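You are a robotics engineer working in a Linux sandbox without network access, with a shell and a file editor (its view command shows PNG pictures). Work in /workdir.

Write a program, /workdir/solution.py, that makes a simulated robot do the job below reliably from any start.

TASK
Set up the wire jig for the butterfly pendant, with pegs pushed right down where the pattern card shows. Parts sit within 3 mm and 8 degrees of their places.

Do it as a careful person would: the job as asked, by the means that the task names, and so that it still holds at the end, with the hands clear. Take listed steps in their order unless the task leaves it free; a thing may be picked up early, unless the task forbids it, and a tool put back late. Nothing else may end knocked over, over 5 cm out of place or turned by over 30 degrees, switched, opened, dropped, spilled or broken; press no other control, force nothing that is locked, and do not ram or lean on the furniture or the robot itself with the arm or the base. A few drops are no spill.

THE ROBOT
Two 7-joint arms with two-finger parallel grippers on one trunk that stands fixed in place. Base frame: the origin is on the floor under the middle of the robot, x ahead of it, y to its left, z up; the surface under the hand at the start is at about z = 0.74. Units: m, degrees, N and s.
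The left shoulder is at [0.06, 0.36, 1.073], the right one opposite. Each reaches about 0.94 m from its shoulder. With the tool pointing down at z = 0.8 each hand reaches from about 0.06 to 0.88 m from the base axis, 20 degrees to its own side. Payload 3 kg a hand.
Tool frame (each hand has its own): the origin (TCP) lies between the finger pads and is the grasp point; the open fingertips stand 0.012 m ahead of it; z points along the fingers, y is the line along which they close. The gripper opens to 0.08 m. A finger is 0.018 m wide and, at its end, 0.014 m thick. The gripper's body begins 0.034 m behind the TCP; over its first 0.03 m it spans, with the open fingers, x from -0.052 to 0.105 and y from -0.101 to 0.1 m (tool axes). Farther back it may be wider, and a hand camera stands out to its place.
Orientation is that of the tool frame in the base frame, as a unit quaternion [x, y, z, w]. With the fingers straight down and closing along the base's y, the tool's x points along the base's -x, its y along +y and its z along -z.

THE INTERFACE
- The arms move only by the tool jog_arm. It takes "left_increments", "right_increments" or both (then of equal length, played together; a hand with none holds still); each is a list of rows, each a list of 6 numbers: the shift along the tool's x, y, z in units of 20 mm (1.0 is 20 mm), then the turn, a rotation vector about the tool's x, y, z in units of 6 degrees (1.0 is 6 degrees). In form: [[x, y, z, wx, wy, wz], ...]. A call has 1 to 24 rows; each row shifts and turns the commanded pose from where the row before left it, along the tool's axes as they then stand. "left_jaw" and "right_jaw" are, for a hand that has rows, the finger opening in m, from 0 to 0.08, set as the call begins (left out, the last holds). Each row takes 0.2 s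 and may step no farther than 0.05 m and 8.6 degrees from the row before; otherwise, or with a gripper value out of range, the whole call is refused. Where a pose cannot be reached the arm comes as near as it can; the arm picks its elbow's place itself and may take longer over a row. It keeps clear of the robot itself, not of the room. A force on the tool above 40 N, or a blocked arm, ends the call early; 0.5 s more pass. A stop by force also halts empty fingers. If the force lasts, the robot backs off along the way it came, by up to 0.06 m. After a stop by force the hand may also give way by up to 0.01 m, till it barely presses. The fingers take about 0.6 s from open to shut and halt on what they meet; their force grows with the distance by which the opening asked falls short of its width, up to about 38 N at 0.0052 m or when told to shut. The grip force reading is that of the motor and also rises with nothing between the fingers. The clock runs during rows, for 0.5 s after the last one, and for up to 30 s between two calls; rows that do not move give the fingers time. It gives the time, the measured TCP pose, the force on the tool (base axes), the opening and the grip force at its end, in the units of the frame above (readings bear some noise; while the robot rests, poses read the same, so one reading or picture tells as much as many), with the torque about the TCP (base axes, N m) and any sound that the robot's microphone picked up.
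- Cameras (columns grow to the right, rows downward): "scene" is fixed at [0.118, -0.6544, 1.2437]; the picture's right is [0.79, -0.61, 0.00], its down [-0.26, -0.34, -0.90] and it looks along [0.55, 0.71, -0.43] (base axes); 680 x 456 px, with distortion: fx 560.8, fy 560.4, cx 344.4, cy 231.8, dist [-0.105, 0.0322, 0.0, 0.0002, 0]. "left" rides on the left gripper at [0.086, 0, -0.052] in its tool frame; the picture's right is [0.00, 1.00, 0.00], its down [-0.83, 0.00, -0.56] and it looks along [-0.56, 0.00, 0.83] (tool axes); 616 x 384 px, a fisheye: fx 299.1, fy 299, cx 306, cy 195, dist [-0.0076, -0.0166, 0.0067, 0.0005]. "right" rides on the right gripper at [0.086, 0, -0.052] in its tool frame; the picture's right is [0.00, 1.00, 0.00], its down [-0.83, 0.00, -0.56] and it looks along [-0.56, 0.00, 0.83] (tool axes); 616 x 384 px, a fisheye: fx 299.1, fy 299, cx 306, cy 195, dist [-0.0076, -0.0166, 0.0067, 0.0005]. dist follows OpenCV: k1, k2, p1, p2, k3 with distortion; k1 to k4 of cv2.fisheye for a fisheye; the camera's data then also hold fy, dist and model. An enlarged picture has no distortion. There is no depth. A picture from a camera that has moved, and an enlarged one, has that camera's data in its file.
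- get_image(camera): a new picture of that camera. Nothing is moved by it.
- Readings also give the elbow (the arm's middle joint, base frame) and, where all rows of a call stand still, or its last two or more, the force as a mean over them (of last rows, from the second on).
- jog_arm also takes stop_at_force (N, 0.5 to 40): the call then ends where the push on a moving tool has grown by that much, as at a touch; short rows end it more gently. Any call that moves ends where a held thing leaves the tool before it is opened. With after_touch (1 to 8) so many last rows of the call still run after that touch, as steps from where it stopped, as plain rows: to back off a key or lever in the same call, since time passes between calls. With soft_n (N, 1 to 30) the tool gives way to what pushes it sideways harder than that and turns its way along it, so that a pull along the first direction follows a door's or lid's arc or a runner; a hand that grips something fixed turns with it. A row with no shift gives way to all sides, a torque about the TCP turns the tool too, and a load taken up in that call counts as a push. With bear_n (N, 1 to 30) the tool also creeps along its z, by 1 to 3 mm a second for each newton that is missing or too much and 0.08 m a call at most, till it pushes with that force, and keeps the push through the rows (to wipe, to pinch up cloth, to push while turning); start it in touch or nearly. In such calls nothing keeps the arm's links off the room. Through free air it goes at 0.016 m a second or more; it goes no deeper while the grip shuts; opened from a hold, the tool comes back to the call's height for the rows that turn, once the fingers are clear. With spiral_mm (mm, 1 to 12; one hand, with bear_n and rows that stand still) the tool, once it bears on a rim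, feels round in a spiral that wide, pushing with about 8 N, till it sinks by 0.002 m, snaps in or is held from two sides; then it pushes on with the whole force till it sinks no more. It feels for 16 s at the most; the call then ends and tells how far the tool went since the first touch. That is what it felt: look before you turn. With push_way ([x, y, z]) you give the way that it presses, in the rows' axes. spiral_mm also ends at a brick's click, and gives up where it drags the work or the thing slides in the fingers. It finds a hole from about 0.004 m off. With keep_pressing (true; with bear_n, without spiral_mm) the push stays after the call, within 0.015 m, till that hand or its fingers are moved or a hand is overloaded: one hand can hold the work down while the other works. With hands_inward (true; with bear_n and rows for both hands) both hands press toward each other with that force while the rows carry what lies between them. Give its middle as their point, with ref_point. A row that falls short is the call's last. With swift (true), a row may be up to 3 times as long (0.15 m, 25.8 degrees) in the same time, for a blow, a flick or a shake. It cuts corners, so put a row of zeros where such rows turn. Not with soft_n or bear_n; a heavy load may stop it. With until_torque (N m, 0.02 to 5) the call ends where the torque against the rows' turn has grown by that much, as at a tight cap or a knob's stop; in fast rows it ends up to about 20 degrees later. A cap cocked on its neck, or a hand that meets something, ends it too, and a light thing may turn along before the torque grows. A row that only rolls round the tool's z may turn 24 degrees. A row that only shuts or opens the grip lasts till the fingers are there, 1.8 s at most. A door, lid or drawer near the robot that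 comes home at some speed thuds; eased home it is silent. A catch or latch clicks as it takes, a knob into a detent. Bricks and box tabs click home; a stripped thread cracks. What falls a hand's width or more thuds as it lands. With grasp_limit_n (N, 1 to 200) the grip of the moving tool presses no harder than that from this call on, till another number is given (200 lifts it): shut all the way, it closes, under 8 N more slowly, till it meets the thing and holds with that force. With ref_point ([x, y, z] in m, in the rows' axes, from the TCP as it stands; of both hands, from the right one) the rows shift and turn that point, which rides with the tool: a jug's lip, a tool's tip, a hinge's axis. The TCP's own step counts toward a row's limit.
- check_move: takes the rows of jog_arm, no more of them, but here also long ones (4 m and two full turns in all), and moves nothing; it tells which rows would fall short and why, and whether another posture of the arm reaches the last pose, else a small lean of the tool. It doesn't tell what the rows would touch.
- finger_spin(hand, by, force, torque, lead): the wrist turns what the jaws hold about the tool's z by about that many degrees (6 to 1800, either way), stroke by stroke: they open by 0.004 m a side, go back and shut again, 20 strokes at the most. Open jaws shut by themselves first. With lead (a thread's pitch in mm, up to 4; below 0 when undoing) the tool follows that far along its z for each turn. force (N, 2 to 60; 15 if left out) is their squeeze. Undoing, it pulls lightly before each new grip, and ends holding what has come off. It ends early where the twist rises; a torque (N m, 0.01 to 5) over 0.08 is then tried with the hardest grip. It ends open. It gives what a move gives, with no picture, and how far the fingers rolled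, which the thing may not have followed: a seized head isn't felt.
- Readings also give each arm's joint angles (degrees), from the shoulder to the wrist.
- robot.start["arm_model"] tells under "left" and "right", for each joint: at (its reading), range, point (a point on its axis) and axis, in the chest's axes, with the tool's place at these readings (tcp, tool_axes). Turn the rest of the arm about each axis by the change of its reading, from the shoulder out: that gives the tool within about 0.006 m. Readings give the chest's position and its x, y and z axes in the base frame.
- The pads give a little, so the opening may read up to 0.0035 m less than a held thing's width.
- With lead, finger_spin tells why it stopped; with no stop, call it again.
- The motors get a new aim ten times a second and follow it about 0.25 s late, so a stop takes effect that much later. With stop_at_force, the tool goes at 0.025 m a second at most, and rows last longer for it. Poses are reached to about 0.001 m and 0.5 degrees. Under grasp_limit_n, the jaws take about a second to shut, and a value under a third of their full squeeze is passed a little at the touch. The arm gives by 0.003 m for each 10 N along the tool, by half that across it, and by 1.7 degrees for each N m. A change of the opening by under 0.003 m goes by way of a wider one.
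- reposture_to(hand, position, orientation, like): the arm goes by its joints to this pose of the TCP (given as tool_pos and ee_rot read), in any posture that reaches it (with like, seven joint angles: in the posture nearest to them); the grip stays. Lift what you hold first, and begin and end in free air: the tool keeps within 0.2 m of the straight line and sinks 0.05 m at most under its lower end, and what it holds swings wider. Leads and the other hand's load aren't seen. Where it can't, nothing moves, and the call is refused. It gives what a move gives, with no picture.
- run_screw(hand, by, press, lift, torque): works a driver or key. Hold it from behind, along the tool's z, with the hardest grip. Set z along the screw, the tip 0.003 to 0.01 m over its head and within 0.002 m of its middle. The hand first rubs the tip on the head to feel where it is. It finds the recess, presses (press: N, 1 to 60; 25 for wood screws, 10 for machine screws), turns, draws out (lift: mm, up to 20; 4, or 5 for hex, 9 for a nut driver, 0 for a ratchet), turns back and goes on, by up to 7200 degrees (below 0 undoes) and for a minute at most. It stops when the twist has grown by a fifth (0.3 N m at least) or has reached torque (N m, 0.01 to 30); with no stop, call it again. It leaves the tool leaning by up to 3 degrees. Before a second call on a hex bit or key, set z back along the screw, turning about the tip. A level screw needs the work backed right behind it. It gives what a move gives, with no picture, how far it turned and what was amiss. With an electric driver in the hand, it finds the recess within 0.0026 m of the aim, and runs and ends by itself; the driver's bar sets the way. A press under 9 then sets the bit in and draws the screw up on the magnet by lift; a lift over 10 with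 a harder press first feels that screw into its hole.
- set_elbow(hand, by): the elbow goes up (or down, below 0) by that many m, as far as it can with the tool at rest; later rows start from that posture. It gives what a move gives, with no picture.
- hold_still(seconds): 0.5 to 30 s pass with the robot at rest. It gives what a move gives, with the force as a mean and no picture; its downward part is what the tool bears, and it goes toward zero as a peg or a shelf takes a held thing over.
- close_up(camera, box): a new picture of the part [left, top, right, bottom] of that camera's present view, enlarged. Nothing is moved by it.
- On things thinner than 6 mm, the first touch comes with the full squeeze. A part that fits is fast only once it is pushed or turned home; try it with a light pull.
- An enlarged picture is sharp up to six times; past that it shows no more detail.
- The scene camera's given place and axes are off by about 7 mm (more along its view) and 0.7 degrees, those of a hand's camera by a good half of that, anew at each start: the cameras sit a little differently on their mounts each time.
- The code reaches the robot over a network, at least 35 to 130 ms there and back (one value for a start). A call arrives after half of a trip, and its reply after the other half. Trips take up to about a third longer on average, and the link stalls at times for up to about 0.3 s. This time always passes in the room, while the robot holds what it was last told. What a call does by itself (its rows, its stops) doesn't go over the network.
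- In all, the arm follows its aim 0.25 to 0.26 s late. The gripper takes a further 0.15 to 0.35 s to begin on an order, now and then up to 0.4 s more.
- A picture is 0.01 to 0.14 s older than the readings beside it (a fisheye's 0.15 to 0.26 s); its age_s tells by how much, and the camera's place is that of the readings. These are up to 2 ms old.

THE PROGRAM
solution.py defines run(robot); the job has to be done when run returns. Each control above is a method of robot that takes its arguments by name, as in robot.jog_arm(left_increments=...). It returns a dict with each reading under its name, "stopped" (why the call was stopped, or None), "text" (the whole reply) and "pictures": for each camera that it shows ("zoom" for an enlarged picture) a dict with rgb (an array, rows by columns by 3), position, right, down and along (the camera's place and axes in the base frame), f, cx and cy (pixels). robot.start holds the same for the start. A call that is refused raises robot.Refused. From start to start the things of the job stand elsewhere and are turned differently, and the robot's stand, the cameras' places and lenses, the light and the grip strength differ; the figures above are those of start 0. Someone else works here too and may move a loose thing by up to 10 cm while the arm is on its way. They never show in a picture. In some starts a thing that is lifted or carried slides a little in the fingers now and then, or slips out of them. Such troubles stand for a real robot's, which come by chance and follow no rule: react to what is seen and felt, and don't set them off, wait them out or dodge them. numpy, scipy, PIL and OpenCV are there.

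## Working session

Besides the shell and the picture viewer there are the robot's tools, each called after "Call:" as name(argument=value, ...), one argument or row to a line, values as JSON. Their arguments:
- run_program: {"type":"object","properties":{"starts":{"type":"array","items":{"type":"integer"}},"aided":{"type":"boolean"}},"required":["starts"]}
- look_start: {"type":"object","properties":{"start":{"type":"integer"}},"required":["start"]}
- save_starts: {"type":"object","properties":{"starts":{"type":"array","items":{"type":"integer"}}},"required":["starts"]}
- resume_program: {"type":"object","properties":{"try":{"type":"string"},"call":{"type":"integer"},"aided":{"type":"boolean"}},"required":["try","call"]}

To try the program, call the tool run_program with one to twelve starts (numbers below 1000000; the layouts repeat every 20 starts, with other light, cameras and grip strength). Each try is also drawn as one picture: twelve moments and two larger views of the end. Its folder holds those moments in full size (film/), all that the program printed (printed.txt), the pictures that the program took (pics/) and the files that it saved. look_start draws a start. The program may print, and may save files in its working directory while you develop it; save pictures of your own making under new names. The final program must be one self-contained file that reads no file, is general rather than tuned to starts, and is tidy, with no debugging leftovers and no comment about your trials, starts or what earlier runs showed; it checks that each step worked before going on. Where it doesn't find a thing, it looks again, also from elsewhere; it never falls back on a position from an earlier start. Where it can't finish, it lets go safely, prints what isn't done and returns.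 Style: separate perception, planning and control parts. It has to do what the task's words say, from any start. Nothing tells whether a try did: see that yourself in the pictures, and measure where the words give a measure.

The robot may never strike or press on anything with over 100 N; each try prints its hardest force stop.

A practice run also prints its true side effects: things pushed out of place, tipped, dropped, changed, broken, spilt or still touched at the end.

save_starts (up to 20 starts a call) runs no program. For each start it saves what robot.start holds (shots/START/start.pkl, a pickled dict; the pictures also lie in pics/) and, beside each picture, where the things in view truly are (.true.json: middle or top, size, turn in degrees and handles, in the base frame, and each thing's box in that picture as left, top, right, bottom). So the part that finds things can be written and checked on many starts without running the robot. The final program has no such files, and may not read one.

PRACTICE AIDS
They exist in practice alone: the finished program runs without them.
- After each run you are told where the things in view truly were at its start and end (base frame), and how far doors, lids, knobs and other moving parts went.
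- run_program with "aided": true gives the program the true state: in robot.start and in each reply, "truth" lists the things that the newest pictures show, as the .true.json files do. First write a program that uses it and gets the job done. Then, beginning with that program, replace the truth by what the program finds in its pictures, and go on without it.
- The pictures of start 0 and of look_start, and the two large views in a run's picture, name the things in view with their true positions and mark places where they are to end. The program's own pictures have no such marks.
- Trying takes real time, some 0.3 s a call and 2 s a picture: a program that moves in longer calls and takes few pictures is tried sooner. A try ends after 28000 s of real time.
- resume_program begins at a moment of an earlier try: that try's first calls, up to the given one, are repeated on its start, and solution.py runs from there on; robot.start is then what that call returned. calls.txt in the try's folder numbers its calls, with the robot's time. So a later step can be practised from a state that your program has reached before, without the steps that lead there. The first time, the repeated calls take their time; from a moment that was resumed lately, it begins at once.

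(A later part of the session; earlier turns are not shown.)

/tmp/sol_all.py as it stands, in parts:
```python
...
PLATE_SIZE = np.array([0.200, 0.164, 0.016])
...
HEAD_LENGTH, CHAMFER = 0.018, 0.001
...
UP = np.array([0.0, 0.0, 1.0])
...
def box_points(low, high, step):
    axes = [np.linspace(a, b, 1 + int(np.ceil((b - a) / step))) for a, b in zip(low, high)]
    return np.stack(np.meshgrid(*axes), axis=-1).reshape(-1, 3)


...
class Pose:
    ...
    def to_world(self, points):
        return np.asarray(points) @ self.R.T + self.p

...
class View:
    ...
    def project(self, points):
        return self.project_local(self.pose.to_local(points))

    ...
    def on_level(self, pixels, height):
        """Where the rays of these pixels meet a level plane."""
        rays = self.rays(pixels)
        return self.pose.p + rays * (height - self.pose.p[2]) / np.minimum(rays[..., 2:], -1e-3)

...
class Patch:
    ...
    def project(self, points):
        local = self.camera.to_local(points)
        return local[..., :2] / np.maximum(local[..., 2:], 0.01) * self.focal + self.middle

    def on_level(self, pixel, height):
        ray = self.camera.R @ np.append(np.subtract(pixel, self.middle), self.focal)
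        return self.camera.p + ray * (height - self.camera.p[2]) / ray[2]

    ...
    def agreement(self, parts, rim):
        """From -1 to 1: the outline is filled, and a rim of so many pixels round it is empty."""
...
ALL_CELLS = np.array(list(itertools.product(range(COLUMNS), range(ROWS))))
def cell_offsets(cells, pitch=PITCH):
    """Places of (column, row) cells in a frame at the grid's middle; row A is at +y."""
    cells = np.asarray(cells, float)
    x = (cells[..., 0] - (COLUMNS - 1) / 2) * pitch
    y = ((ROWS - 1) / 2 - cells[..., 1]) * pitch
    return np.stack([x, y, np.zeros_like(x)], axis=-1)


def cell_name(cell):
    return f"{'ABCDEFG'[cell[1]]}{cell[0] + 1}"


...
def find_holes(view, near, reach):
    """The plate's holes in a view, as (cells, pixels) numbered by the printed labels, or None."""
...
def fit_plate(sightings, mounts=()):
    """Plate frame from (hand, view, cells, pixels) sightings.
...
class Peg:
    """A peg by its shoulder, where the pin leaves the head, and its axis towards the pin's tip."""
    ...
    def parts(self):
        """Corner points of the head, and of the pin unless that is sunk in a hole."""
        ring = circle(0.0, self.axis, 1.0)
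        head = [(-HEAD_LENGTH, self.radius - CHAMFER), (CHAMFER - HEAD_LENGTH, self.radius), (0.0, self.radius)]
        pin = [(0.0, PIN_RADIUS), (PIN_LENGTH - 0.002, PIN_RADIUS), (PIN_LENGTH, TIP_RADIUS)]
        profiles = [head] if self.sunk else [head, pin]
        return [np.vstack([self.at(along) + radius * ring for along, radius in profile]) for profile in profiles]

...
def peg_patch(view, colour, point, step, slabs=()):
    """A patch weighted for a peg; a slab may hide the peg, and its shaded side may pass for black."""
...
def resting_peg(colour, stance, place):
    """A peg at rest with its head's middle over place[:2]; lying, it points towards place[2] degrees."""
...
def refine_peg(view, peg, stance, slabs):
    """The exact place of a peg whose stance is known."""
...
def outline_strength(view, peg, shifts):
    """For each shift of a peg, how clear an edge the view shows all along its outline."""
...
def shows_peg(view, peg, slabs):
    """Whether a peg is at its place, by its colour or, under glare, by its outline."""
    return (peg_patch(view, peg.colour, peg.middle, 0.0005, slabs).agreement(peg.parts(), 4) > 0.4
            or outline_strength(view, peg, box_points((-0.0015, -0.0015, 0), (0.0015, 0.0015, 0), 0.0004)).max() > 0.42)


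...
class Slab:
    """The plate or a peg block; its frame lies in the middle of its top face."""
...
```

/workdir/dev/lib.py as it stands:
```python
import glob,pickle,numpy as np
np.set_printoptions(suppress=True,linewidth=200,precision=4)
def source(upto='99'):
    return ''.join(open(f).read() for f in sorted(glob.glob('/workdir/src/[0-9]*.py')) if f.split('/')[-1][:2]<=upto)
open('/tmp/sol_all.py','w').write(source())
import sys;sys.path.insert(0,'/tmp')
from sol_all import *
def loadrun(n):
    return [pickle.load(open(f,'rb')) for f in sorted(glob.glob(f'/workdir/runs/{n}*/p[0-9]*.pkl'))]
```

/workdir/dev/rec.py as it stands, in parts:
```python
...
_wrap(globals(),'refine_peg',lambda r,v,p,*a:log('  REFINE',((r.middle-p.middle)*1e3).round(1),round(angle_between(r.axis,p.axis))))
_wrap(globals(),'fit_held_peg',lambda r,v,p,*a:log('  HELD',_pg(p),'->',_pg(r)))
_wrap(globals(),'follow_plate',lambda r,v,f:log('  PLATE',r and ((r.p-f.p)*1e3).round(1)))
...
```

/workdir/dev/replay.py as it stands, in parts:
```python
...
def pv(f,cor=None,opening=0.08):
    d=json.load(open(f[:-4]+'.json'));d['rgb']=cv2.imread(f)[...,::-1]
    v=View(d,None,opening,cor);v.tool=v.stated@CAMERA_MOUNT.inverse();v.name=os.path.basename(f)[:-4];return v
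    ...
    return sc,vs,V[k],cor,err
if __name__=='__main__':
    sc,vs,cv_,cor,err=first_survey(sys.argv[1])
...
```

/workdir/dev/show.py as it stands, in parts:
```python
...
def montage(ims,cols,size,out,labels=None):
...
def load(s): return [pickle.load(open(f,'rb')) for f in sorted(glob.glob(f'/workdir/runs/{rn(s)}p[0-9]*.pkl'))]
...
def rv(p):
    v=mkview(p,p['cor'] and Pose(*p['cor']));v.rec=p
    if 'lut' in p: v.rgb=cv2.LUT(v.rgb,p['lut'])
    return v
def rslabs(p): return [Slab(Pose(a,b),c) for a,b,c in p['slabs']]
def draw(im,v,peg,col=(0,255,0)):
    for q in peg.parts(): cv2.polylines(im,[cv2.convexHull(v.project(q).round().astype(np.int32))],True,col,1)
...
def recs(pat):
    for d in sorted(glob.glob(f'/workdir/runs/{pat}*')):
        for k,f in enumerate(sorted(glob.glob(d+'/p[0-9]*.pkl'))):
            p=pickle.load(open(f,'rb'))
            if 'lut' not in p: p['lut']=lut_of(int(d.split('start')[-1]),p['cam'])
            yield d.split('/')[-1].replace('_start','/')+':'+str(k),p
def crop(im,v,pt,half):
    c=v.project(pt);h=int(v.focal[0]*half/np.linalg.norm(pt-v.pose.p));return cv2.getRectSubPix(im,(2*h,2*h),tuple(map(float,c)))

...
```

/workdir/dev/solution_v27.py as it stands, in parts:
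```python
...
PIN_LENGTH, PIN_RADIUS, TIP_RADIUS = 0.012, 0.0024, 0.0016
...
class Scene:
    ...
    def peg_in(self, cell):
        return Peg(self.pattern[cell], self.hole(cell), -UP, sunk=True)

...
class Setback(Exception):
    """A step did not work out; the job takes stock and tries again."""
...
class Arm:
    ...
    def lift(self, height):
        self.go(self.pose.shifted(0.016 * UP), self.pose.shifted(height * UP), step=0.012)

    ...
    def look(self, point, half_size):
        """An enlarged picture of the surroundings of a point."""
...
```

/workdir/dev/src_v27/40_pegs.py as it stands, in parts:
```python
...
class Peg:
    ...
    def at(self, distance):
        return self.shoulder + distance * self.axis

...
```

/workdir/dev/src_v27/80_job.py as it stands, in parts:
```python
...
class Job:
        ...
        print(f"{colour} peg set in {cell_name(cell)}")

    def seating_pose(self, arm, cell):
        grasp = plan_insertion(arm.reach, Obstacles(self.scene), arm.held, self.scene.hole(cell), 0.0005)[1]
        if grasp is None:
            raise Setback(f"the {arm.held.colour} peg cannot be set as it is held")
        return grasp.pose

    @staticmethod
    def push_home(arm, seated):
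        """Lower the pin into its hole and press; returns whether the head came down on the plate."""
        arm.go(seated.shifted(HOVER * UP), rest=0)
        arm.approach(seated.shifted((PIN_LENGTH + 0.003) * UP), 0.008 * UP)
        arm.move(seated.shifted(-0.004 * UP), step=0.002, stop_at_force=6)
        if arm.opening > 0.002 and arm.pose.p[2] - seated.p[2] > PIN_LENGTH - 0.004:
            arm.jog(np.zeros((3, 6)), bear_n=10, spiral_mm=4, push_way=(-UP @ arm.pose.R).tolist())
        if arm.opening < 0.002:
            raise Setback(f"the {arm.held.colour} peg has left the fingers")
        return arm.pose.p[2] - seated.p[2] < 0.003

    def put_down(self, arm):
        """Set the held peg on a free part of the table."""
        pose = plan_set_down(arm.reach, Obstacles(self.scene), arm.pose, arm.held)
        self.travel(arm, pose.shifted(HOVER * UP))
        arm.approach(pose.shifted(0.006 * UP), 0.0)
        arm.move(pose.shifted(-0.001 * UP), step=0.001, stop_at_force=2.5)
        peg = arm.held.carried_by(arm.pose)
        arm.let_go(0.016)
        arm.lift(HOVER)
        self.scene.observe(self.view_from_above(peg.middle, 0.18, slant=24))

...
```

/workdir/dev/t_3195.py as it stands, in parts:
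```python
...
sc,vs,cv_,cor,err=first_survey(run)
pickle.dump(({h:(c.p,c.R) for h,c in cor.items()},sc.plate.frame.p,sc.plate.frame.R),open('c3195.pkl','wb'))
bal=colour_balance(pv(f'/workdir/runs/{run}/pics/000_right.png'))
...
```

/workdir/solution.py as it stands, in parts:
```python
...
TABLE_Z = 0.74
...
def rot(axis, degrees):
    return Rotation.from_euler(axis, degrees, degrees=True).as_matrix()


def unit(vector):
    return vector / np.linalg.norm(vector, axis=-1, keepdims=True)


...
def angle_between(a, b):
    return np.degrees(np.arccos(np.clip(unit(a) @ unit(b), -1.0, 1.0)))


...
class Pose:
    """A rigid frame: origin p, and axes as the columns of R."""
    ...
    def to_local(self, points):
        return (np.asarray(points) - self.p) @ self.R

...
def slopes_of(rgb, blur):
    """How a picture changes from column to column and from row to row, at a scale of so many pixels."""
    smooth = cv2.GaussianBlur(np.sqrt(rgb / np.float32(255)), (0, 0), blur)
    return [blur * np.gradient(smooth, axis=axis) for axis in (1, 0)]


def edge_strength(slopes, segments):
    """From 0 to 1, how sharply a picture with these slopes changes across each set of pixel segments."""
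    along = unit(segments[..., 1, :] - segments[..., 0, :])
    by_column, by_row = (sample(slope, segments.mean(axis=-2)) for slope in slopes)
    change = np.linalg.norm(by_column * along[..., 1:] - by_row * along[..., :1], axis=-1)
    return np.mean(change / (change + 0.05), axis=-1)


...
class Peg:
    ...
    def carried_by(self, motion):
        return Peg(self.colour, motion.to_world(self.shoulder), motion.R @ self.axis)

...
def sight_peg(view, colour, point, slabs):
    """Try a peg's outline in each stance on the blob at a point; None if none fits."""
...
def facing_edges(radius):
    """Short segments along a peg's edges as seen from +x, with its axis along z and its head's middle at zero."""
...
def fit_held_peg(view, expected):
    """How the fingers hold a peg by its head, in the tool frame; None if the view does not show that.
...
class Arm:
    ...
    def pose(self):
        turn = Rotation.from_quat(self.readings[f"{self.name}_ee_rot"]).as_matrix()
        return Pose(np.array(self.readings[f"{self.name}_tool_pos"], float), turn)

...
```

View /workdir/dev/v2.png

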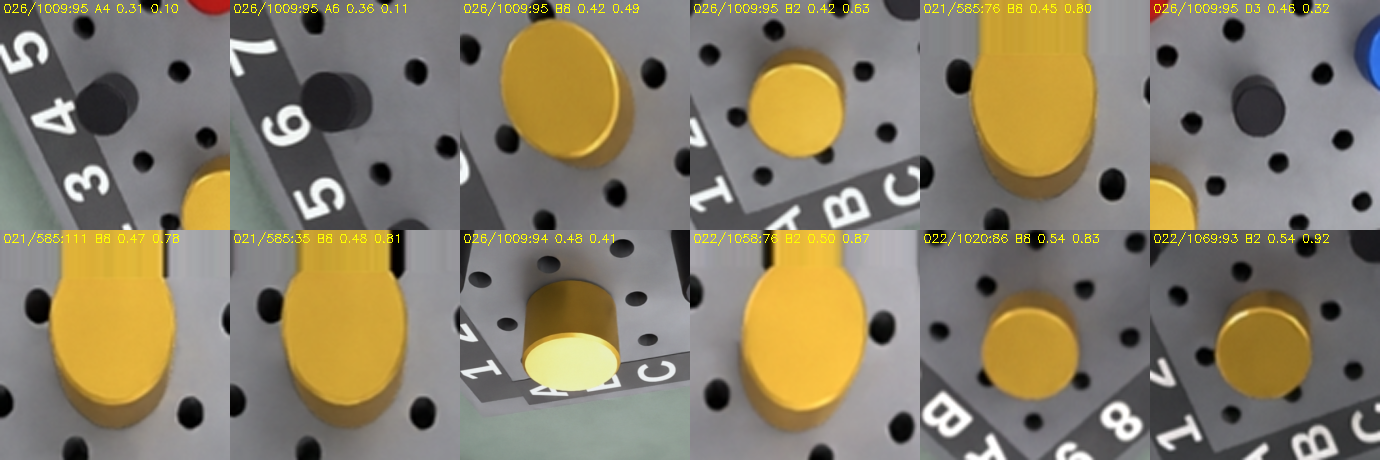

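```bash
cd /workdir/dev && cat > t_seat2.py <<'E'
from show import *
S=box_points((-0.0015,-0.0015,0),(0.0015,0.0015,0),0.0004)
R=[]
def scores(v,pg,sl):
    return outline_strength(v,pg,S).max(),peg_patch(v,pg.colour,pg.middle,0.0005,sl).agreement(pg.parts(),4)
for pat in ('014','02'):
  for n,p in recs(pat):
    if p['tag']=='handle/seat' and not p['held']:
        v=rv(p);sl=rslabs(p);H=sl[0].frame.to_world(cell_offsets(ALL_CELLS));pg=Peg(p['cur'][0],H[np.argmin(np.linalg.norm((H-v.tool.p)[:,:2],axis=1))],-UP,True)
        R.append(('seat',n,pg.colour,*scores(v,pg,sl),crop(v.rgb,v,pg.middle,.03)))
    elif p['tag'].endswith('check_plate'):
        v=rv(p);sl=rslabs(p);h=find_holes(v,sl[0].frame.p,0.14)
        if h is None: continue
        sl[0]=Slab(fit_plate([(None,v,*h)])[0],PLATE_SIZE)
        for c,col in p['seated'].items():
            pg=Peg(col,sl[0].frame.to_world(cell_offsets(c)),-UP,True)
            R.append(('plate',n+cell_name(c),col,*scores(v,pg,sl),crop(v.rgb,v,pg.middle,.03)))
    elif p['tag'] in('handle/pick','handle') and p['cur'] and p['cur'][3][0]=='lying':
        v=rv(p);sl=rslabs(p);ly=Peg(*p['cur'][:3]);ly=refine_peg(v,ly,p['cur'][3],sl)
        if not shows_peg(v,ly,sl): continue
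        floor=p['cur'][3][1];best=None
        c=v.on_level(v.project(ly.middle),floor+HEAD_LENGTH/2)
        for d in (-0.003,0,0.003):
            pg=resting_peg(ly.colour,('seated',floor),c+d*ly.axis)
            R.append(('neg_'+('seat' if 'pick' in p['tag'] else 'plate'),n,ly.colour,*scores(v,pg,sl),crop(v.rgb,v,pg.middle,.03)))
pickle.dump(R,open('/tmp/seat2.pkl','wb'))
for kind in('seat','neg_seat','plate','neg_plate'):
    for col in('black','red','blue','gold'):
        A=np.array([r[3:5] for r in R if r[0]==kind and r[2]==col])
        if len(A): print(kind,col,len(A),'outline',np.percentile(A[:,0],[0,2,10,50,90,98,100]).round(2),'agree',np.percentile(A[:,1],[0,2,10,50,90,98,100]).round(2))
E
time python t_seat2.py; cd ..; grep -h "push_home" runs/02[1256]*/log.txt | grep -v approach | head -20 | cut -c1-230; grep -h "push_home" runs/02[1256]*/log.txt runs/014*/log.txt | grep -v approach | awk '{s=($0 ~ /stopped/)?"stop":"nostop"; print s}' | sort | uniq -c
```

```text
seat black 164 outline [0.66 0.67 0.7  0.75 0.78 0.79 0.79] agree [0.18 0.26 0.39 0.71 0.93 0.97 1.  ]
seat red 123 outline [0.71 0.72 0.73 0.75 0.76 0.77 0.77] agree [0.68 0.86 0.9  0.96 0.98 0.99 1.  ]
seat blue 82 outline [0.64 0.65 0.66 0.69 0.71 0.72 0.72] agree [0.8  0.93 0.97 0.99 1.   1.   1.  ]
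seat gold 82 outline [0.48 0.57 0.62 0.65 0.67 0.68 0.69] agree [-0.11  0.21  0.78  0.93  0.96  0.97  0.98]
neg_seat black 588 outline [0.1  0.21 0.28 0.53 0.64 0.67 0.75] agree [-0.15 -0.01  0.13  0.6   0.83  0.88  0.91]
neg_seat red 21 outline [0.29 0.3  0.32 0.52 0.64 0.65 0.65] agree [0.26 0.26 0.35 0.69 0.89 0.89 0.9 ]
neg_seat blue 33 outline [0.38 0.39 0.41 0.49 0.61 0.63 0.63] agree [0.23 0.38 0.68 0.79 0.94 0.94 0.95]
neg_seat gold 60 outline [0.32 0.35 0.38 0.47 0.52 0.54 0.57] agree [0.39 0.5  0.67 0.8  0.94 0.96 0.97]
plate black 193 outline [0.61 0.66 0.68 0.72 0.75 0.77 0.79] agree [0.77 0.81 0.88 0.95 0.99 1.   1.  ]
plate red 185 outline [0.57 0.62 0.65 0.69 0.74 0.76 0.77] agree [0.79 0.8  0.85 0.96 0.99 1.   1.  ]
plate blue 124 outline [0.52 0.56 0.59 0.62 0.66 0.68 0.69] agree [0.92 0.95 0.96 0.98 0.99 1.   1.  ]
plate gold 127 outline [0.45 0.49 0.55 0.58 0.6  0.62 0.63] agree [0.77 0.79 0.82 0.87 0.91 0.93 0.96]
neg_plate black 672 outline [0.18 0.33 0.39 0.46 0.52 0.54 0.57] agree [-0.36 -0.08  0.09  0.27  0.45  0.49  0.82]
neg_plate red 21 outline [0.45 0.45 0.48 0.5  0.53 0.56 0.56] agree [0.38 0.39 0.39 0.43 0.7  0.73 0.74]
neg_plate blue 30 outline [0.38 0.39 0.41 0.44 0.54 0.55 0.55] agree [0.41 0.41 0.42 0.49 0.85 0.85 0.85]
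neg_plate gold 69 outline [0.24 0.27 0.37 0.4  0.43 0.65 0.65] agree [0.3  0.33 0.43 0.62 0.8  0.96 0.98]
    c58 handle/seat/push_home left [0.8052, 0.0547, 0.7745] F[-0.1, 1.3, 3.7] w0.023 
    c78 handle/seat/push_home left [0.7341, 0.0366, 0.7725] F[0.2, 0.1, -0.2] w0.018 stopped in row 10 (left hand): the force on the tool changed by as much as was asked; the commanded pose now lies on the row's line, as far along
    c98 handle/seat/push_home left [0.7687, 0.0372, 0.7734] F[0.6, 0.0, 0.0] w0.0116 stopped in row 10 (left hand): the force on the tool changed by as much as was asked; the commanded pose now lies on the row's line, as far along
    c118 handle/seat/push_home left [0.7165, 0.0003, 0.7731] F[1.1, 3.1, 3.2] w0.0147 
    c140 handle/seat/push_home right [0.7506, -0.0008, 0.7734] F[0.5, 0.0, 0.8] w0.0145 stopped in row 10 (right hand): the force on the tool changed by as much as was asked; the commanded pose now lies on the row's line, as far a
    c158 handle/seat/push_home right [0.7341, -0.0349, 0.7721] F[1.8, 0.4, 0.0] w0.0179 stopped in row 10 (right hand): the force on the tool changed by as much as was asked; the commanded pose now lies on the row's line, as far a
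    c178 handle/seat/push_home right [0.787, 0.0001, 0.7745] F[0.0, 0.7, 0.8] w0.0147 stopped in row 10 (right hand): the force on the tool changed by as much as was asked; the commanded pose now lies on the row's line, as far alo
    c200 handle/seat/push_home right [0.8044, -0.0542, 0.7749] F[0.3, 0.3, -0.6] w0.0227 stopped in row 10 (right hand): the force on the tool changed by as much as was asked; the commanded pose now lies on the row's line, as far 
    c250 handle/seat/push_home right [0.7676, -0.037, 0.7741] F[-1.1, 0.6, -0.5] w0.0116 stopped in row 10 (right hand): the force on the tool changed by as much as was asked; the commanded pose now lies on the row's line, as far 
    c280 handle/seat/push_home left [0.8224, 0.0197, 0.7743] F[-0.1, 0.2, 0.9] w0.0118 stopped in row 10 (left hand): the force on the tool changed by as much as was asked; the commanded pose now lies on the row's line, as far alo
    c59 handle/seat/push_home left [0.6441, 0.0215, 0.7726] F[0.2, -0.2, 0.0] w0.0231 stopped in row 10 (left hand): the force on the tool changed by as much as was asked; the commanded pose now lies on the row's line, as far alon
    c77 handle/seat/push_home left [0.7151, -0.0012, 0.772] F[-0.9, 0.1, -0.5] w0.0179 stopped in row 10 (left hand): the force on the tool changed by as much as was asked; the commanded pose now lies on the row's line, as far alo
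    c98 handle/seat/push_home right [0.6937, -0.0365, 0.7727] F[1.1, 0.4, -0.4] w0.015 stopped in row 10 (right hand): the force on the tool changed by as much as was asked; the commanded pose now lies on the row's line, as far al
    c119 handle/seat/push_home right [0.6369, -0.0849, 0.7732] F[0.3, -0.5, -0.7] w0.0234 stopped in row 10 (right hand): the force on the tool changed by as much as was asked; the commanded pose now lies on the row's line, as far
    c140 handle/seat/push_home left [0.6583, -0.0333, 0.7712] F[-0.4, -0.8, 0.5] w0.0148 stopped in row 10 (left hand): the force on the tool changed by as much as was asked; the commanded pose now lies on the row's line, as far a
    c160 handle/seat/push_home left [0.6237, -0.0128, 0.772] F[2.4, 1.5, 1.4] w0.0119 stopped in row 10 (left hand): the force on the tool changed by as much as was asked; the commanded pose now lies on the row's line, as far alon
    c180 handle/seat/push_home right [0.7101, -0.0732, 0.7725] F[0.1, -1.5, 0.4] w0.0183 stopped in row 10 (right hand): the force on the tool changed by as much as was asked; the commanded pose now lies on the row's line, as far 
    c199 handle/seat/push_home right [0.7303, -0.0393, 0.773] F[-0.3, -0.4, -0.3] w0.0149 stopped in row 10 (right hand): the force on the tool changed by as much as was asked; the commanded pose now lies on the row's line, as far
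    c229 handle/seat/push_home right [0.6719, -0.0718, 0.7741] F[0.2, -0.1, 0.3] w0.0119 stopped in row 10 (right hand): the force on the tool changed by as much as was asked; the commanded pose now lies on the row's line, as far 
    c257 handle/seat/push_home left [0.6781, 0.0021, 0.7752] F[0.9, -0.1, 0.3] w0.0115 stopped in row 10 (left hand): the force on the tool changed by as much as was asked; the commanded pose now lies on the row's line, as far alo
     24 nostop
    450 stop
real	1m33.632s
user	1m25.172s
sys	0m2.646s
```

```bash
cd /workdir/dev && cat > t_held2.py <<'E'
from replay import *
def profile(view,expected):
    edges, eye = facing_edges(expected.radius), view.tool.to_local(view.pose.p)
    sight = unit((expected.middle - eye) * [1, 0, 1])
    ways = np.array([np.cross([0, 1, 0], sight), [0, 1, 0], sight])
    middle, tilt = expected.middle * [1, 0, 1], np.degrees(np.arctan2(expected.axis[0], expected.axis[2]))
    def merit(slopes, shifts, turn):
        points = edges @ rot("y", tilt + turn).T + middle + (shifts @ ways)[:, None, None]
        departure = np.abs(shifts) @ [5, 5, 12] + 0.001 * abs(turn)
        return edge_strength(slopes, view.project(view.tool.to_world(points))) - departure
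    ppm = view.focal[0] / np.linalg.norm(middle - eye)
    coarse=slopes_of(view.rgb, 0.0003*ppm)
    shifts = np.array(list(itertools.product(range(-20, 21), range(-1, 2), range(-3, 4)))) * [0.0004, 0.0005, 0.002]
    turns = np.arange(-30, 31, 2.5)
    return turns,np.array([merit(coarse, shifts, turn).max() for turn in turns])
if __name__=='__main__':
    R=[]
    for pat in('022','026'):
      for n,p in recs(pat):
        if p['tag']=='handle/seat' and p['held'] and p['f']>800:
            v=rv(p);h=Peg(*p['held']);t,m=profile(v,h);b=t[m.argmax()];far=np.abs(t-b)>8
            R.append((m.max()-m[far].max(),n,h.colour,b,t[far][m[far].argmax()],m.max(),v.rgb))
    R.sort(key=lambda r:r[0])
    for r in R[:15]: print(np.round(r[0],3),*r[1:5],round(r[5],2))
    for c in('black','red','blue','gold'): print(c,np.percentile([r[0] for r in R if r[2]==c],[0,10,50]).round(3),np.unique([r[3] for r in R if r[2]==c],return_counts=True))
    cor={h:Pose(*c) for h,c in pickle.load(open('c3195.pkl','rb'))[0].items()}
    ims=[];L=[]
    for n,z in((248,0.004),(248,0.006),(431,0.006)):
        v=pv(f'/workdir/runs/027_start3195/pics/{n}_zoom.png',cor['right'],0.012);ax=-UP@v.tool.R
        e=Peg('black',np.array([0,0,z])+ax*HEAD_LENGTH/2,ax);im=np.ascontiguousarray((np.sqrt(v.rgb/255)*255).astype(np.uint8));f=fit_held_peg(v,e);draw(im,v,f.carried_by(v.tool));ims.append(im);L.append(f'{n} {angle_between(f.axis,ax):.0f}')
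        print(n,profile(v,e)[1].round(2))
    montage(ims+[r[6] for r in R[:6]],3,400,'v1.png',L+[r[1] for r in R[:6]])
E
time python t_held2.py; grep -n "^HOVER\|^PIN_\|^HEAD_\|^RELEASE" ../solution.py; sed -n '1225,1250p' ../solution.py
```

```text
0.064 022/1020:84 black 0.0 12.5 0.71
0.073 022/1015:83 black 2.5 15.0 0.64
0.075 022/1058:64 black 2.5 -7.5 0.72
0.083 022/1002:78 black 2.5 17.5 0.65
0.085 026/1012:82 black 0.0 17.5 0.68
0.091 022/1015:69 black 0.0 17.5 0.58
0.093 022/1076:88 black 0.0 -10.0 0.66
0.101 022/1076:97 black 2.5 15.0 0.67
0.102 022/1066:86 black 0.0 15.0 0.75
0.104 022/1020:79 red 0.0 15.0 0.7
0.108 022/1076:83 black -2.5 12.5 0.71
0.109 026/1004:51 red 0.0 15.0 0.73
0.112 026/1004:65 black 0.0 12.5 0.81
0.113 022/1066:76 black 2.5 17.5 0.68
0.119 026/1016:62 black 0.0 17.5 0.73
black [0.064 0.101 0.176] (array([-5. , -2.5,  0. ,  2.5]), array([ 1,  5, 60,  7]))
red [0.104 0.163 0.229] (array([-2.5,  0. ]), array([ 2, 52]))
blue [0.164 0.204 0.253] (array([-2.5,  0. ]), array([ 3, 33]))
gold [0.156 0.199 0.235] (array([-2.5,  0. ]), array([ 1, 35]))
248 [0.3  0.32 0.32 0.31 0.37 0.45 0.48 0.47 0.51 0.53 0.56 0.53 0.49 0.45 0.4  0.38 0.42 0.51 0.55 0.54 0.45 0.41 0.47 0.46 0.43]
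248 [0.3  0.32 0.33 0.32 0.39 0.43 0.44 0.48 0.5  0.52 0.56 0.54 0.51 0.47 0.42 0.41 0.47 0.54 0.59 0.58 0.49 0.44 0.47 0.46 0.43]
431 [0.39 0.4  0.39 0.39 0.4  0.41 0.44 0.48 0.51 0.59 0.58 0.6  0.59 0.59 0.45 0.42 0.42 0.45 0.51 0.49 0.42 0.41 0.42 0.44 0.4 ]
22:HEAD_LENGTH, CHAMFER = 0.018, 0.001
23:PIN_LENGTH, PIN_RADIUS, TIP_RADIUS = 0.012, 0.0024, 0.0016
24:HEAD_RADIUS = {"gold": 0.012, "blue": 0.0095, "green": 0.0085, "red": 0.008, "black": 0.0065}
1243:HOVER = 0.04
1244:RELEASE_PLAY = 0.005
def plan_route(reach, obstacles, start, end, opening):
    """Waypoints from one pose over the table to another: up, across and down."""
    at_ends = np.minimum(obstacles.distances(start, opening), obstacles.distances(end, opening))
    wanted = np.minimum(at_ends - 0.002, 0.02)
    for height, farthest in ((0.83, 1.0), (0.88, 1.0), (0.88, 0.68), (0.94, 0.68), (1.0, 0.6)):
        rises = [pose.shifted(max(height - pose.p[2], 0) * UP) for pose in (start, end)]
        drawn_in = [pose.shifted([min(farthest - pose.p[0], 0), 0, 0]) for pose in rises]
        route = [rises[0], *drawn_in, rises[1], end]
        poses = [pose for a, b in zip(route, route[1:-1]) for pose in reach.path(a, b, 0.03)]
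        if all(np.all(obstacles.distances(pose, opening) >= wanted) for pose in poses):
            break
    return route


# ----------------------------------------------------------------------------
# Planning: grasps, and how each peg gets to its hole
# ----------------------------------------------------------------------------

HOVER = 0.04
RELEASE_PLAY = 0.005
PAD_GIVE = 0.0013
RUN_UP = 0.003
EASY_X = 0.48
MOST_ATTEMPTS = 5


real	1m10.775s
user	1m9.224s
sys	0m1.098s
```

View /workdir/dev/v1.png

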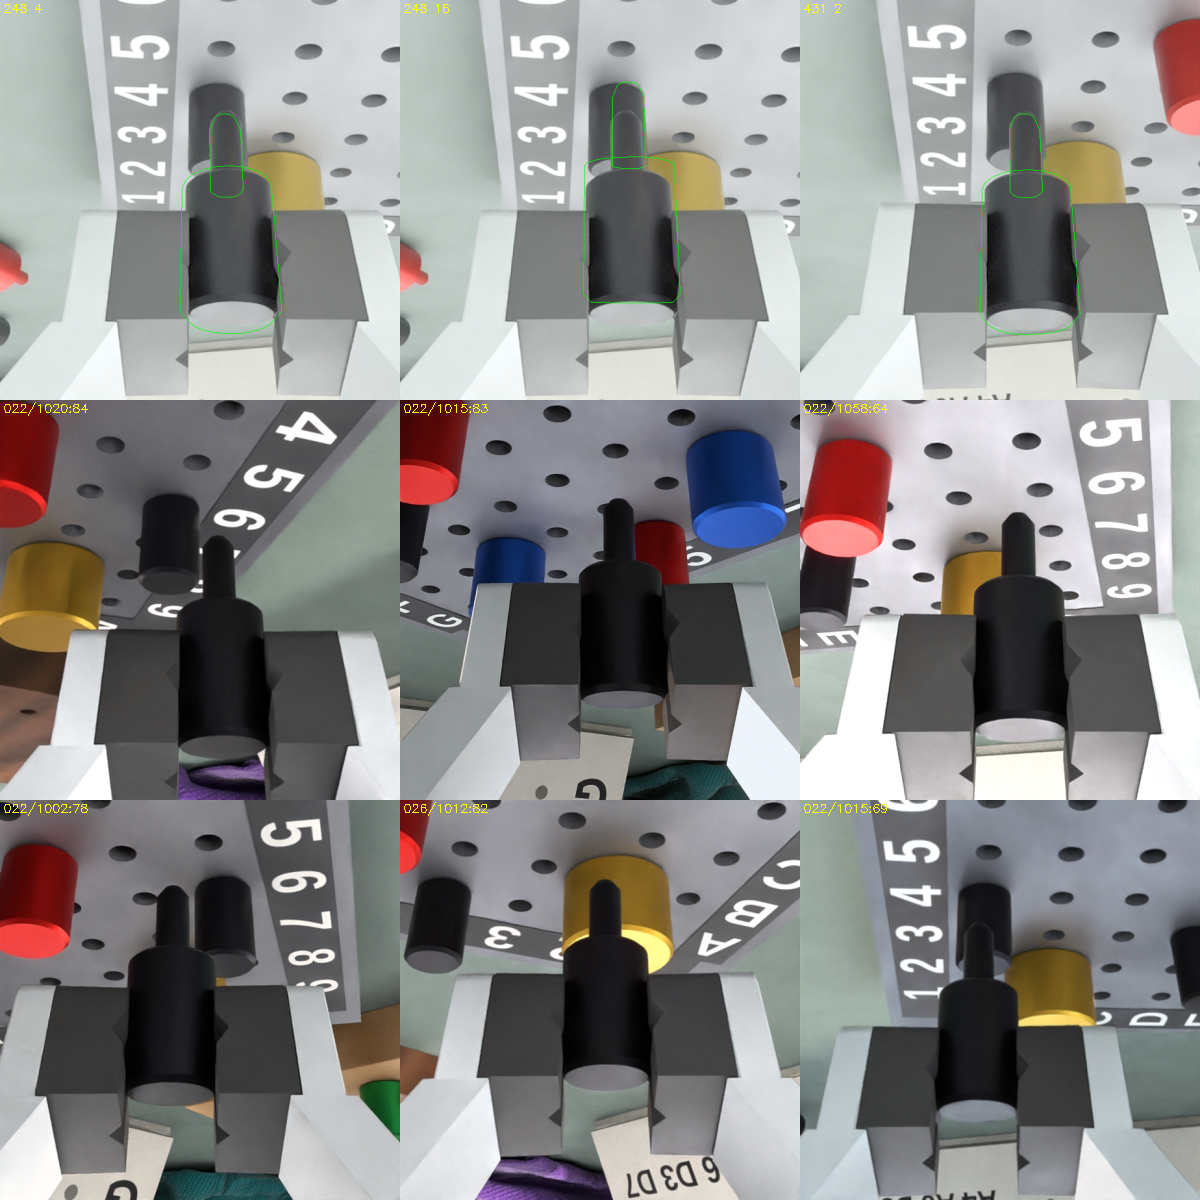

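```bash
cd /workdir && python - <<'E'
import pickle,numpy as np
R=pickle.load(open('/tmp/seat2.pkl','rb'))
for name,f in (('old',lambda o,a:a>.4 or o>.42),('o>.58|sum>1.15',lambda o,a:o>.58 or o+a>1.15),('o>.55|sum>1.15',lambda o,a:o>.55 or o+a>1.15),('o>.56|sum>1.1',lambda o,a:o>.56 or o+a>1.1)):
    print(name,{k:f"{sum(f(*r[3:5]) for r in R if r[0]==k)}/{sum(r[0]==k for r in R)}" for k in('seat','plate','neg_seat','neg_plate')})
print([(r[1],r[2],round(r[3],2),round(r[4],2)) for r in R if r[0] in('seat','plate') and not(r[3]>.6 or r[3]+r[4]>1.28)])
print([(r[1],r[2],round(float(r[3]),2),round(float(r[4]),2)) for r in R if r[0]=='neg_plate' and (r[3]>.56 or r[3]+r[4]>1.15)])
E
grep -n "shows_peg\|stands_at\|fit_held_peg" src/*.py
```

```text
old {'seat': '451/451', 'plate': '629/629', 'neg_seat': '553/702', 'neg_plate': '619/792'}
o>.58|sum>1.15 {'seat': '448/451', 'plate': '629/629', 'neg_seat': '370/702', 'neg_plate': '38/792'}
o>.55|sum>1.15 {'seat': '450/451', 'plate': '629/629', 'neg_seat': '380/702', 'neg_plate': '46/792'}
o>.56|sum>1.1 {'seat': '450/451', 'plate': '629/629', 'neg_seat': '417/702', 'neg_plate': '45/792'}
[('014/8:32', 'gold', np.float64(0.57), np.float64(-0.11)), ('021/1053:37', 'gold', np.float64(0.58), np.float64(0.22)), ('021/585:35B8', 'gold', np.float64(0.48), np.float64(0.8)), ('021/585:76B8', 'gold', np.float64(0.45), np.float64(0.77)), ('021/585:111B8', 'gold', np.float64(0.47), np.float64(0.77)), ('026/1009:94', 'gold', np.float64(0.48), np.float64(0.41))]
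[('014/15:68', 'red', 0.56, 0.71), ('014/18:56', 'blue', 0.52, 0.85), ('014/2:85', 'blue', 0.53, 0.85), ('014/9:43', 'blue', 0.54, 0.83), ('014/9:74', 'gold', 0.4, 0.79), ('021/1024:62', 'black', 0.56, 0.36), ('021/1024:67', 'black', 0.56, 0.45), ('021/1078:55', 'gold', 0.65, 0.97), ('021/1078:55', 'gold', 0.57, 0.8), ('021/1083:84', 'gold', 0.4, 0.75), ('021/1088:88', 'red', 0.48, 0.7), ('021/1088:91', 'red', 0.5, 0.74), ('021/585:78', 'blue', 0.53, 0.78), ('022/1002:70', 'blue', 0.49, 0.85), ('022/1015:71', 'red', 0.52, 0.65), ('022/1015:75', 'red', 0.52, 0.7), ('022/1020:61', 'blue', 0.55, 0.83), ('022/1047:83', 'black', 0.51, 0.65), ('022/1063:61', 'blue', 0.5, 0.83), ('022/1063:81', 'gold', 0.4, 0.81), ('022/1066:65', 'gold', 0.65, 0.98), ('022/1066:65', 'gold', 0.64, 0.79), ('022/1069:43', 'blue', 0.53, 0.85), ('022/1069:88', 'gold', 0.45, 0.78), ('022/1076:72', 'gold', 0.4, 0.78), ('022/1076:94', 'black', 0.57, 0.57), ('022/1076:94', 'black', 0.57, 0.82), ('026/1004:67', 'gold', 0.42, 0.94), ('026/1004:67', 'gold', 0.4, 0.86), ('026/1004:69', 'gold', 0.41, 0.78), ('026/1004:72', 'gold', 0.42, 0.76), ('026/1009:43', 'blue', 0.54, 0.84), ('026/1009:57', 'blue', 0.54, 0.81), ('026/1009:90', 'gold', 0.41, 0.78), ('026/1010:66', 'gold', 0.4, 0.79), ('026/1012:71', 'gold', 0.42, 0.8), ('026/1012:74', 'gold', 0.42, 0.81), ('026/1016:69', 'gold', 0.4, 0.77), ('026/1017:52', 'gold', 0.36, 0.79), ('026/1017:72', 'gold', 0.42, 0.82), ('026/1017:75', 'gold', 0.43, 0.73)]
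src/40_pegs.py:169:def shows_peg(view, peg, slabs):
src/40_pegs.py:175:def stands_at(view, peg, slabs):
src/40_pegs.py:179:    return shifts[outline_strength(view, peg, shifts).argmax(), 2] < 0.003 and shows_peg(view, peg, slabs)
src/40_pegs.py:195:def fit_held_peg(view, expected):
src/80_job.py:111:        scene.seated = [cell for cell in scene.seated if shows_peg(view, scene.peg_in(cell), scene.slabs)]
src/80_job.py:180:        if np.linalg.norm(seen.middle - peg.middle) > 0.005 or not shows_peg(view, seen, scene.slabs):
src/80_job.py:181:            if not shows_peg(view, peg, scene.slabs):
src/80_job.py:218:            held = fit_held_peg(arm.look(arm.pose.to_world(arm.held.shoulder), 0.028), arm.held)
src/80_job.py:230:        if not stands_at(arm.look(peg.middle, 0.045), peg, scene.slabs):
```

```bash
cd /workdir/dev && sed -n '826,842p' ../solution.py && python - <<'E'
s=open('t_seat2.py').read()
s=s.replace("""agreement(pg.parts(),4)
""","""agreement(pg.parts(),4),merit(v,pg,sl)
def merit(v,pg,sl):
    if pg.shoulder[2]<TABLE_Z+0.001: sl=[Slab(Pose(pg.shoulder+1e-5*UP,np.eye(3)),PLATE_SIZE)]
    s=sight_peg(v,pg.colour,pg.middle,sl)
    if not s: return np.nan
    return max([m for k,m in s.merits.items() if k[0]=='seated'],default=0)
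""",1).replace("r[3:5]","r[3:6]").replace("'agree',np.percentile(A[:,1],[0,2,10,50,90,98,100]).round(2)","'merit',np.nanpercentile(A[:,2],[0,2,10,50,90,98,100]).round(2),np.isnan(A[:,2]).sum()").replace('seat2.pkl','seat3.pkl')
open('t_seat3.py','w').write(s)
E
time python t_seat3.py
```

```text
class Slab:
    """The plate or a peg block; its frame lies in the middle of its top face."""
    frame: Pose
    size: np.ndarray

    @property
    def top(self):
        return TABLE_Z + self.size[2]

    def corners(self):
        shares = [(x, y, z) for z in (0, -1) for x in (-0.5, 0.5) for y in (-0.5, 0.5)]
        return self.frame.to_world(shares * self.size)

    def covers(self, points, margin=0.0):
        return np.all(np.abs(self.frame.to_local(points)[..., :2]) < self.size[:2] / 2 + margin, axis=-1)


seat black 164 outline [0.66 0.67 0.7  0.75 0.78 0.79 0.79] merit [0.84 0.89 1.   1.   1.   1.   1.  ] 16
seat red 123 outline [0.71 0.72 0.73 0.75 0.76 0.77 0.77] merit [1. 1. 1. 1. 1. 1. 1.] 0
seat blue 82 outline [0.64 0.65 0.66 0.69 0.71 0.72 0.72] merit [1. 1. 1. 1. 1. 1. 1.] 0
seat gold 82 outline [0.48 0.57 0.62 0.65 0.67 0.68 0.69] merit [1. 1. 1. 1. 1. 1. 1.] 4
neg_seat black 588 outline [0.1  0.21 0.28 0.53 0.64 0.67 0.75] merit [0.16 0.27 0.44 1.   1.   1.   1.  ] 250
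neg_seat red 21 outline [0.29 0.3  0.32 0.52 0.64 0.65 0.65] merit [0.92 0.92 0.93 1.   1.   1.   1.  ] 3
neg_seat blue 33 outline [0.38 0.39 0.41 0.49 0.61 0.63 0.63] merit [0.99 1.   1.   1.   1.   1.   1.  ] 0
neg_seat gold 60 outline [0.32 0.35 0.38 0.47 0.52 0.54 0.57] merit [0.78 0.8  0.88 0.94 1.   1.   1.  ] 3
plate black 193 outline [0.61 0.66 0.68 0.72 0.75 0.77 0.79] merit [0.97 0.99 1.   1.   1.   1.   1.  ] 0
plate red 185 outline [0.57 0.62 0.65 0.69 0.74 0.76 0.77] merit [0.99 1.   1.   1.   1.   1.   1.  ] 0
plate blue 124 outline [0.52 0.56 0.59 0.62 0.66 0.68 0.69] merit [0.98 0.99 0.99 1.   1.   1.   1.  ] 0
plate gold 127 outline [0.45 0.49 0.55 0.58 0.6  0.62 0.63] merit [1. 1. 1. 1. 1. 1. 1.] 0
neg_plate black 672 outline [0.18 0.33 0.39 0.46 0.52 0.54 0.57] merit [0.47 0.57 0.65 0.76 0.87 0.96 1.  ] 11
neg_plate red 21 outline [0.45 0.45 0.48 0.5  0.53 0.56 0.56] merit [0.62 0.63 0.64 0.99 1.   1.   1.  ] 0
neg_plate blue 30 outline [0.38 0.39 0.41 0.44 0.54 0.55 0.55] merit [0.97 0.98 0.99 1.   1.   1.   1.  ] 0
neg_plate gold 69 outline [0.24 0.27 0.37 0.4  0.43 0.65 0.65] merit [0.9  0.9  0.92 0.95 1.   1.   1.  ] 0
real	4m27.400s
user	4m24.051s
sys	0m3.058s
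```

```bash
cd /workdir && python - <<'E'
def sub(path,pairs):
    s=open(path).read()
    for a,b in pairs:
        assert s.count(a)==1,a
        s=s.replace(a,b)
    open(path,'w').write(s)
sub('src/40_pegs.py',[
('''def shows_peg(view, peg, slabs):
    """Whether a peg is at its place, by its colour or, under glare, by its outline."""
    return (peg_patch(view, peg.colour, peg.middle, 0.0005, slabs).agreement(peg.parts(), 4) > 0.4
            or outline_strength(view, peg, box_points((-0.0015, -0.0015, 0), (0.0015, 0.0015, 0), 0.0004)).max() > 0.42)
''','''def peg_evidence(view, peg, slabs):
    """How well a view bears out a peg by its colour, and by its outline, which also holds under glare."""
    return (peg_patch(view, peg.colour, peg.middle, 0.0005, slabs).agreement(peg.parts(), 4),
            outline_strength(view, peg, box_points((-0.0015, -0.0015, 0), (0.0015, 0.0015, 0), 0.0004)).max())


def shows_peg(view, peg, slabs):
    """Whether a peg is at its place, if partly hidden."""
    by_colour, by_outline = peg_evidence(view, peg, slabs)
    return by_colour > 0.4 or by_outline > 0.42


def shows_exactly(view, peg, slabs):
    """Whether a peg in full view is at its place, and in that very stance."""
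    by_colour, by_outline = peg_evidence(view, peg, slabs)
    return by_colour + by_outline > 1.15 or by_outline > 0.55
'''),
("< 0.003 and shows_peg(view, peg, slabs)","< 0.003 and shows_exactly(view, peg, slabs)"),
('''def fit_held_peg(view, expected):
    """How the fingers hold a peg by its head, in the tool frame; None if the view does not show that.
''','''def fit_held_peg(views, expected):
    """How the fingers hold a peg by its head, in the tool frame; None if that hand's views do not show it.
'''),
("facing_edges(expected.radius), view.tool.to_local(view.pose.p)","facing_edges(expected.radius), views[0].tool.to_local(views[0].pose.p)"),
('''        departure = np.abs(shifts) @ [5, 5, 12] + 0.001 * abs(turn)
        return edge_strength(slopes, view.project(view.tool.to_world(points))) - departure

    pixels_per_metre = view.focal[0] / np.linalg.norm(middle - eye)
    coarse, fine = (slopes_of(view.rgb, blur * pixels_per_metre) for blur in (0.0003, 0.00015))
''','''        departure = np.abs(shifts) @ [5, 5, 12] + 0.0015 * abs(turn)
        strengths = [edge_strength(slope, view.project(view.tool.to_world(points))) for view, slope in zip(views, slopes)]
        return np.mean(strengths, axis=0) - departure

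    coarse, fine = ([slopes_of(view.rgb, blur * view.focal[0] / np.linalg.norm(middle - eye)) for view in views]
                    for blur in (0.0003, 0.00015))
'''.replace("        strengths = [edge_strength(slope, view.project(view.tool.to_world(points))) for view, slope in zip(views, slopes)]\n        return np.mean(strengths, axis=0) - departure",
"        segments = [view.project(view.tool.to_world(points)) for view in views]\n        return np.mean(list(map(edge_strength, slopes, segments)), axis=0) - departure")),
])
sub('src/80_job.py',[
("if shows_peg(view, scene.peg_in(cell), scene.slabs)]","if shows_exactly(view, scene.peg_in(cell), scene.slabs)]"),
('''            held = fit_held_peg(arm.look(arm.pose.to_world(arm.held.shoulder), 0.028), arm.held)
            if held is None:
                raise Setback(f"the {colour} peg has slipped in the fingers")
            arm.held = held
''','''            self.inspect_held(arm)
'''),
('''    def seating_pose(self, arm, cell):
''','''    @staticmethod
    def inspect_held(arm):
        """See how the peg sits in the fingers; if it seems to have slid, look again against another background."""
        views = [arm.look(arm.pose.to_world(arm.held.shoulder), 0.028)]
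        held = fit_held_peg(views, arm.held)
        if held is None or np.linalg.norm(held.at(PIN_LENGTH) - arm.held.at(PIN_LENGTH)) > 0.003:
            arm.lift(0.025)
            views.append(arm.look(arm.pose.to_world(arm.held.shoulder), 0.028))
            held = fit_held_peg(views, arm.held)
        if held is None:
            raise Setback(f"the {arm.held.colour} peg has slipped in the fingers")
        arm.held = held

    def seating_pose(self, arm, cell):
'''),
])
E
sed -i "s/log('  HELD',_pg(p)/log('  HELD',len(v),_pg(p)/" dev/rec.py
dev/build.sh && awk 'length>120' src/*.py; diff <(cat src/[0-9]*.py) dev/solution_v27.py | head -100
```

```text
708,713d707
< def peg_evidence(view, peg, slabs):
<     """How well a view bears out a peg by its colour, and by its outline, which also holds under glare."""
<     return (peg_patch(view, peg.colour, peg.middle, 0.0005, slabs).agreement(peg.parts(), 4),
<             outline_strength(view, peg, box_points((-0.0015, -0.0015, 0), (0.0015, 0.0015, 0), 0.0004)).max())
< 
< 
715,723c709,711
<     """Whether a peg is at its place, if partly hidden."""
<     by_colour, by_outline = peg_evidence(view, peg, slabs)
<     return by_colour > 0.4 or by_outline > 0.42
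< 
< 
< def shows_exactly(view, peg, slabs):
<     """Whether a peg in full view is at its place, and in that very stance."""
<     by_colour, by_outline = peg_evidence(view, peg, slabs)
<     return by_colour + by_outline > 1.15 or by_outline > 0.55
---
>     """Whether a peg is at its place, by its colour or, under glare, by its outline."""
>     return (peg_patch(view, peg.colour, peg.middle, 0.0005, slabs).agreement(peg.parts(), 4) > 0.4
>             or outline_strength(view, peg, box_points((-0.0015, -0.0015, 0), (0.0015, 0.0015, 0), 0.0004)).max() > 0.42)
730c718
<     return shifts[outline_strength(view, peg, shifts).argmax(), 2] < 0.003 and shows_exactly(view, peg, slabs)
---
>     return shifts[outline_strength(view, peg, shifts).argmax(), 2] < 0.003 and shows_peg(view, peg, slabs)
746,747c734,735
< def fit_held_peg(views, expected):
<     """How the fingers hold a peg by its head, in the tool frame; None if that hand's views do not show it.
---
> def fit_held_peg(view, expected):
>     """How the fingers hold a peg by its head, in the tool frame; None if the view does not show that.
751c739
<     edges, eye = facing_edges(expected.radius), views[0].tool.to_local(views[0].pose.p)
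---
>     edges, eye = facing_edges(expected.radius), view.tool.to_local(view.pose.p)
758,760c746,747
<         departure = np.abs(shifts) @ [5, 5, 12] + 0.0015 * abs(turn)
<         segments = [view.project(view.tool.to_world(points)) for view in views]
<         return np.mean(list(map(edge_strength, slopes, segments)), axis=0) - departure
---
>         departure = np.abs(shifts) @ [5, 5, 12] + 0.001 * abs(turn)
>         return edge_strength(slopes, view.project(view.tool.to_world(points))) - departure
762,763c749,750
<     coarse, fine = ([slopes_of(view.rgb, blur * view.focal[0] / np.linalg.norm(middle - eye)) for view in views]
<                     for blur in (0.0003, 0.00015))
---
>     pixels_per_metre = view.focal[0] / np.linalg.norm(middle - eye)
>     coarse, fine = (slopes_of(view.rgb, blur * pixels_per_metre) for blur in (0.0003, 0.00015))
1729c1716
<         scene.seated = [cell for cell in scene.seated if shows_exactly(view, scene.peg_in(cell), scene.slabs)]
---
>         scene.seated = [cell for cell in scene.seated if shows_peg(view, scene.peg_in(cell), scene.slabs)]
1836c1823,1826
<             self.inspect_held(arm)
---
>             held = fit_held_peg(arm.look(arm.pose.to_world(arm.held.shoulder), 0.028), arm.held)
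>             if held is None:
>                 raise Setback(f"the {colour} peg has slipped in the fingers")
>             arm.held = held
1849,1861d1838
< 
<     @staticmethod
<     def inspect_held(arm):
<         """See how the peg sits in the fingers; if it seems to have slid, look again against another background."""
<         views = [arm.look(arm.pose.to_world(arm.held.shoulder), 0.028)]
<         held = fit_held_peg(views, arm.held)
<         if held is None or np.linalg.norm(held.at(PIN_LENGTH) - arm.held.at(PIN_LENGTH)) > 0.003:
<             arm.lift(0.025)
<             views.append(arm.look(arm.pose.to_world(arm.held.shoulder), 0.028))
<             held = fit_held_peg(views, arm.held)
<         if held is None:
<             raise Setback(f"the {arm.held.colour} peg has slipped in the fingers")
<         arm.held = held
```

Call:
run_program(
  starts=[3195],
)

```text
start 3195: the program ran to its end; ended at 516 s after 298 calls; force stops 0; side effects: none; picture: runs/028_start3195/film.png
truly, at the start (base frame, m): wire jig plate middle [0.608, 0.106, 0.748], turned 163.0 degrees; blue jig peg middle [0.709, 0.444, 0.755], turned 86.0 degrees; gold jig peg middle [0.824, 0.355, 0.755], turned -71.0 degrees; red jig peg middle [0.713, 0.337, 0.761], turned 88.0 degrees; black jig peg middle [0.762, 0.384, 0.761], turned 88.0 degrees; black jig peg middle [0.77, 0.163, 0.746], turned -22.0 degrees; black jig peg middle [0.65, -0.214, 0.761], turned 95.0 degrees; red jig peg middle [0.804, -0.041, 0.755], turned -44.0 degrees; blue jig peg middle [0.694, -0.162, 0.761], turned 95.0 degrees; red jig peg middle [0.703, -0.263, 0.748], turned -174.0 degrees; black jig peg middle [0.793, -0.108, 0.746], turned 97.0 degrees; gold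 jig peg middle [0.746, -0.206, 0.761], turned 95.0 degrees; green jig peg middle [0.664, 0.291, 0.761], turned 88.0 degrees; green jig peg middle [0.712, 0.29, 0.761], turned 88.0 degrees; green jig peg middle [0.642, -0.118, 0.761], turned 95.0 degrees; pale peg block middle [0.713, 0.337, 0.749], turned -92.0 degrees
truly, at the end (base frame, m): wire jig plate middle [0.608, 0.106, 0.748], turned 163.0 degrees; blue jig peg middle [0.584, 0.151, 0.759], turned 71.0 degrees; gold jig peg middle [0.546, 0.088, 0.759], turned -101.0 degrees; red jig peg middle [0.624, 0.158, 0.759], turned 73.0 degrees; black jig peg middle [0.642, 0.096, 0.759], turned 58.0 degrees; black jig peg middle [0.575, 0.06, 0.759], turned -112.0 degrees; black jig peg middle [0.608, 0.049, 0.759], turned 124.0 degrees; red jig peg middle [0.603, 0.089, 0.759], turned -29.0 degrees; blue jig peg middle [0.653, 0.13, 0.759], turned 170.0 degrees; red jig peg middle [0.614, 0.123, 0.759], turned -22.0 degrees; black jig peg middle [0.574, 0.117, 0.759], turned 18.0 degrees; gold jig peg middle [0.649, 0.055, 0.759], turned 125.0 degrees; green jig peg middle [0.664, 0.291, 0.761], turned 88.0 degrees; pale peg block middle [0.713, 0.337, 0.749], turned -92.0 degrees; green jig peg middle [0.712, 0.289, 0.761], turned 88.0 degrees; dark peg block middle [0.694, -0.162, 0.749], turned -85.0 degrees
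blue peg set in F7
gold peg set in B8
red peg set in C5
black peg set in D3
red peg set in G5
blue peg set in F3
gold peg set in B2
black peg set in A4
black peg set in A6
black peg set in D7
red peg set in E5
The jig is set up.
```

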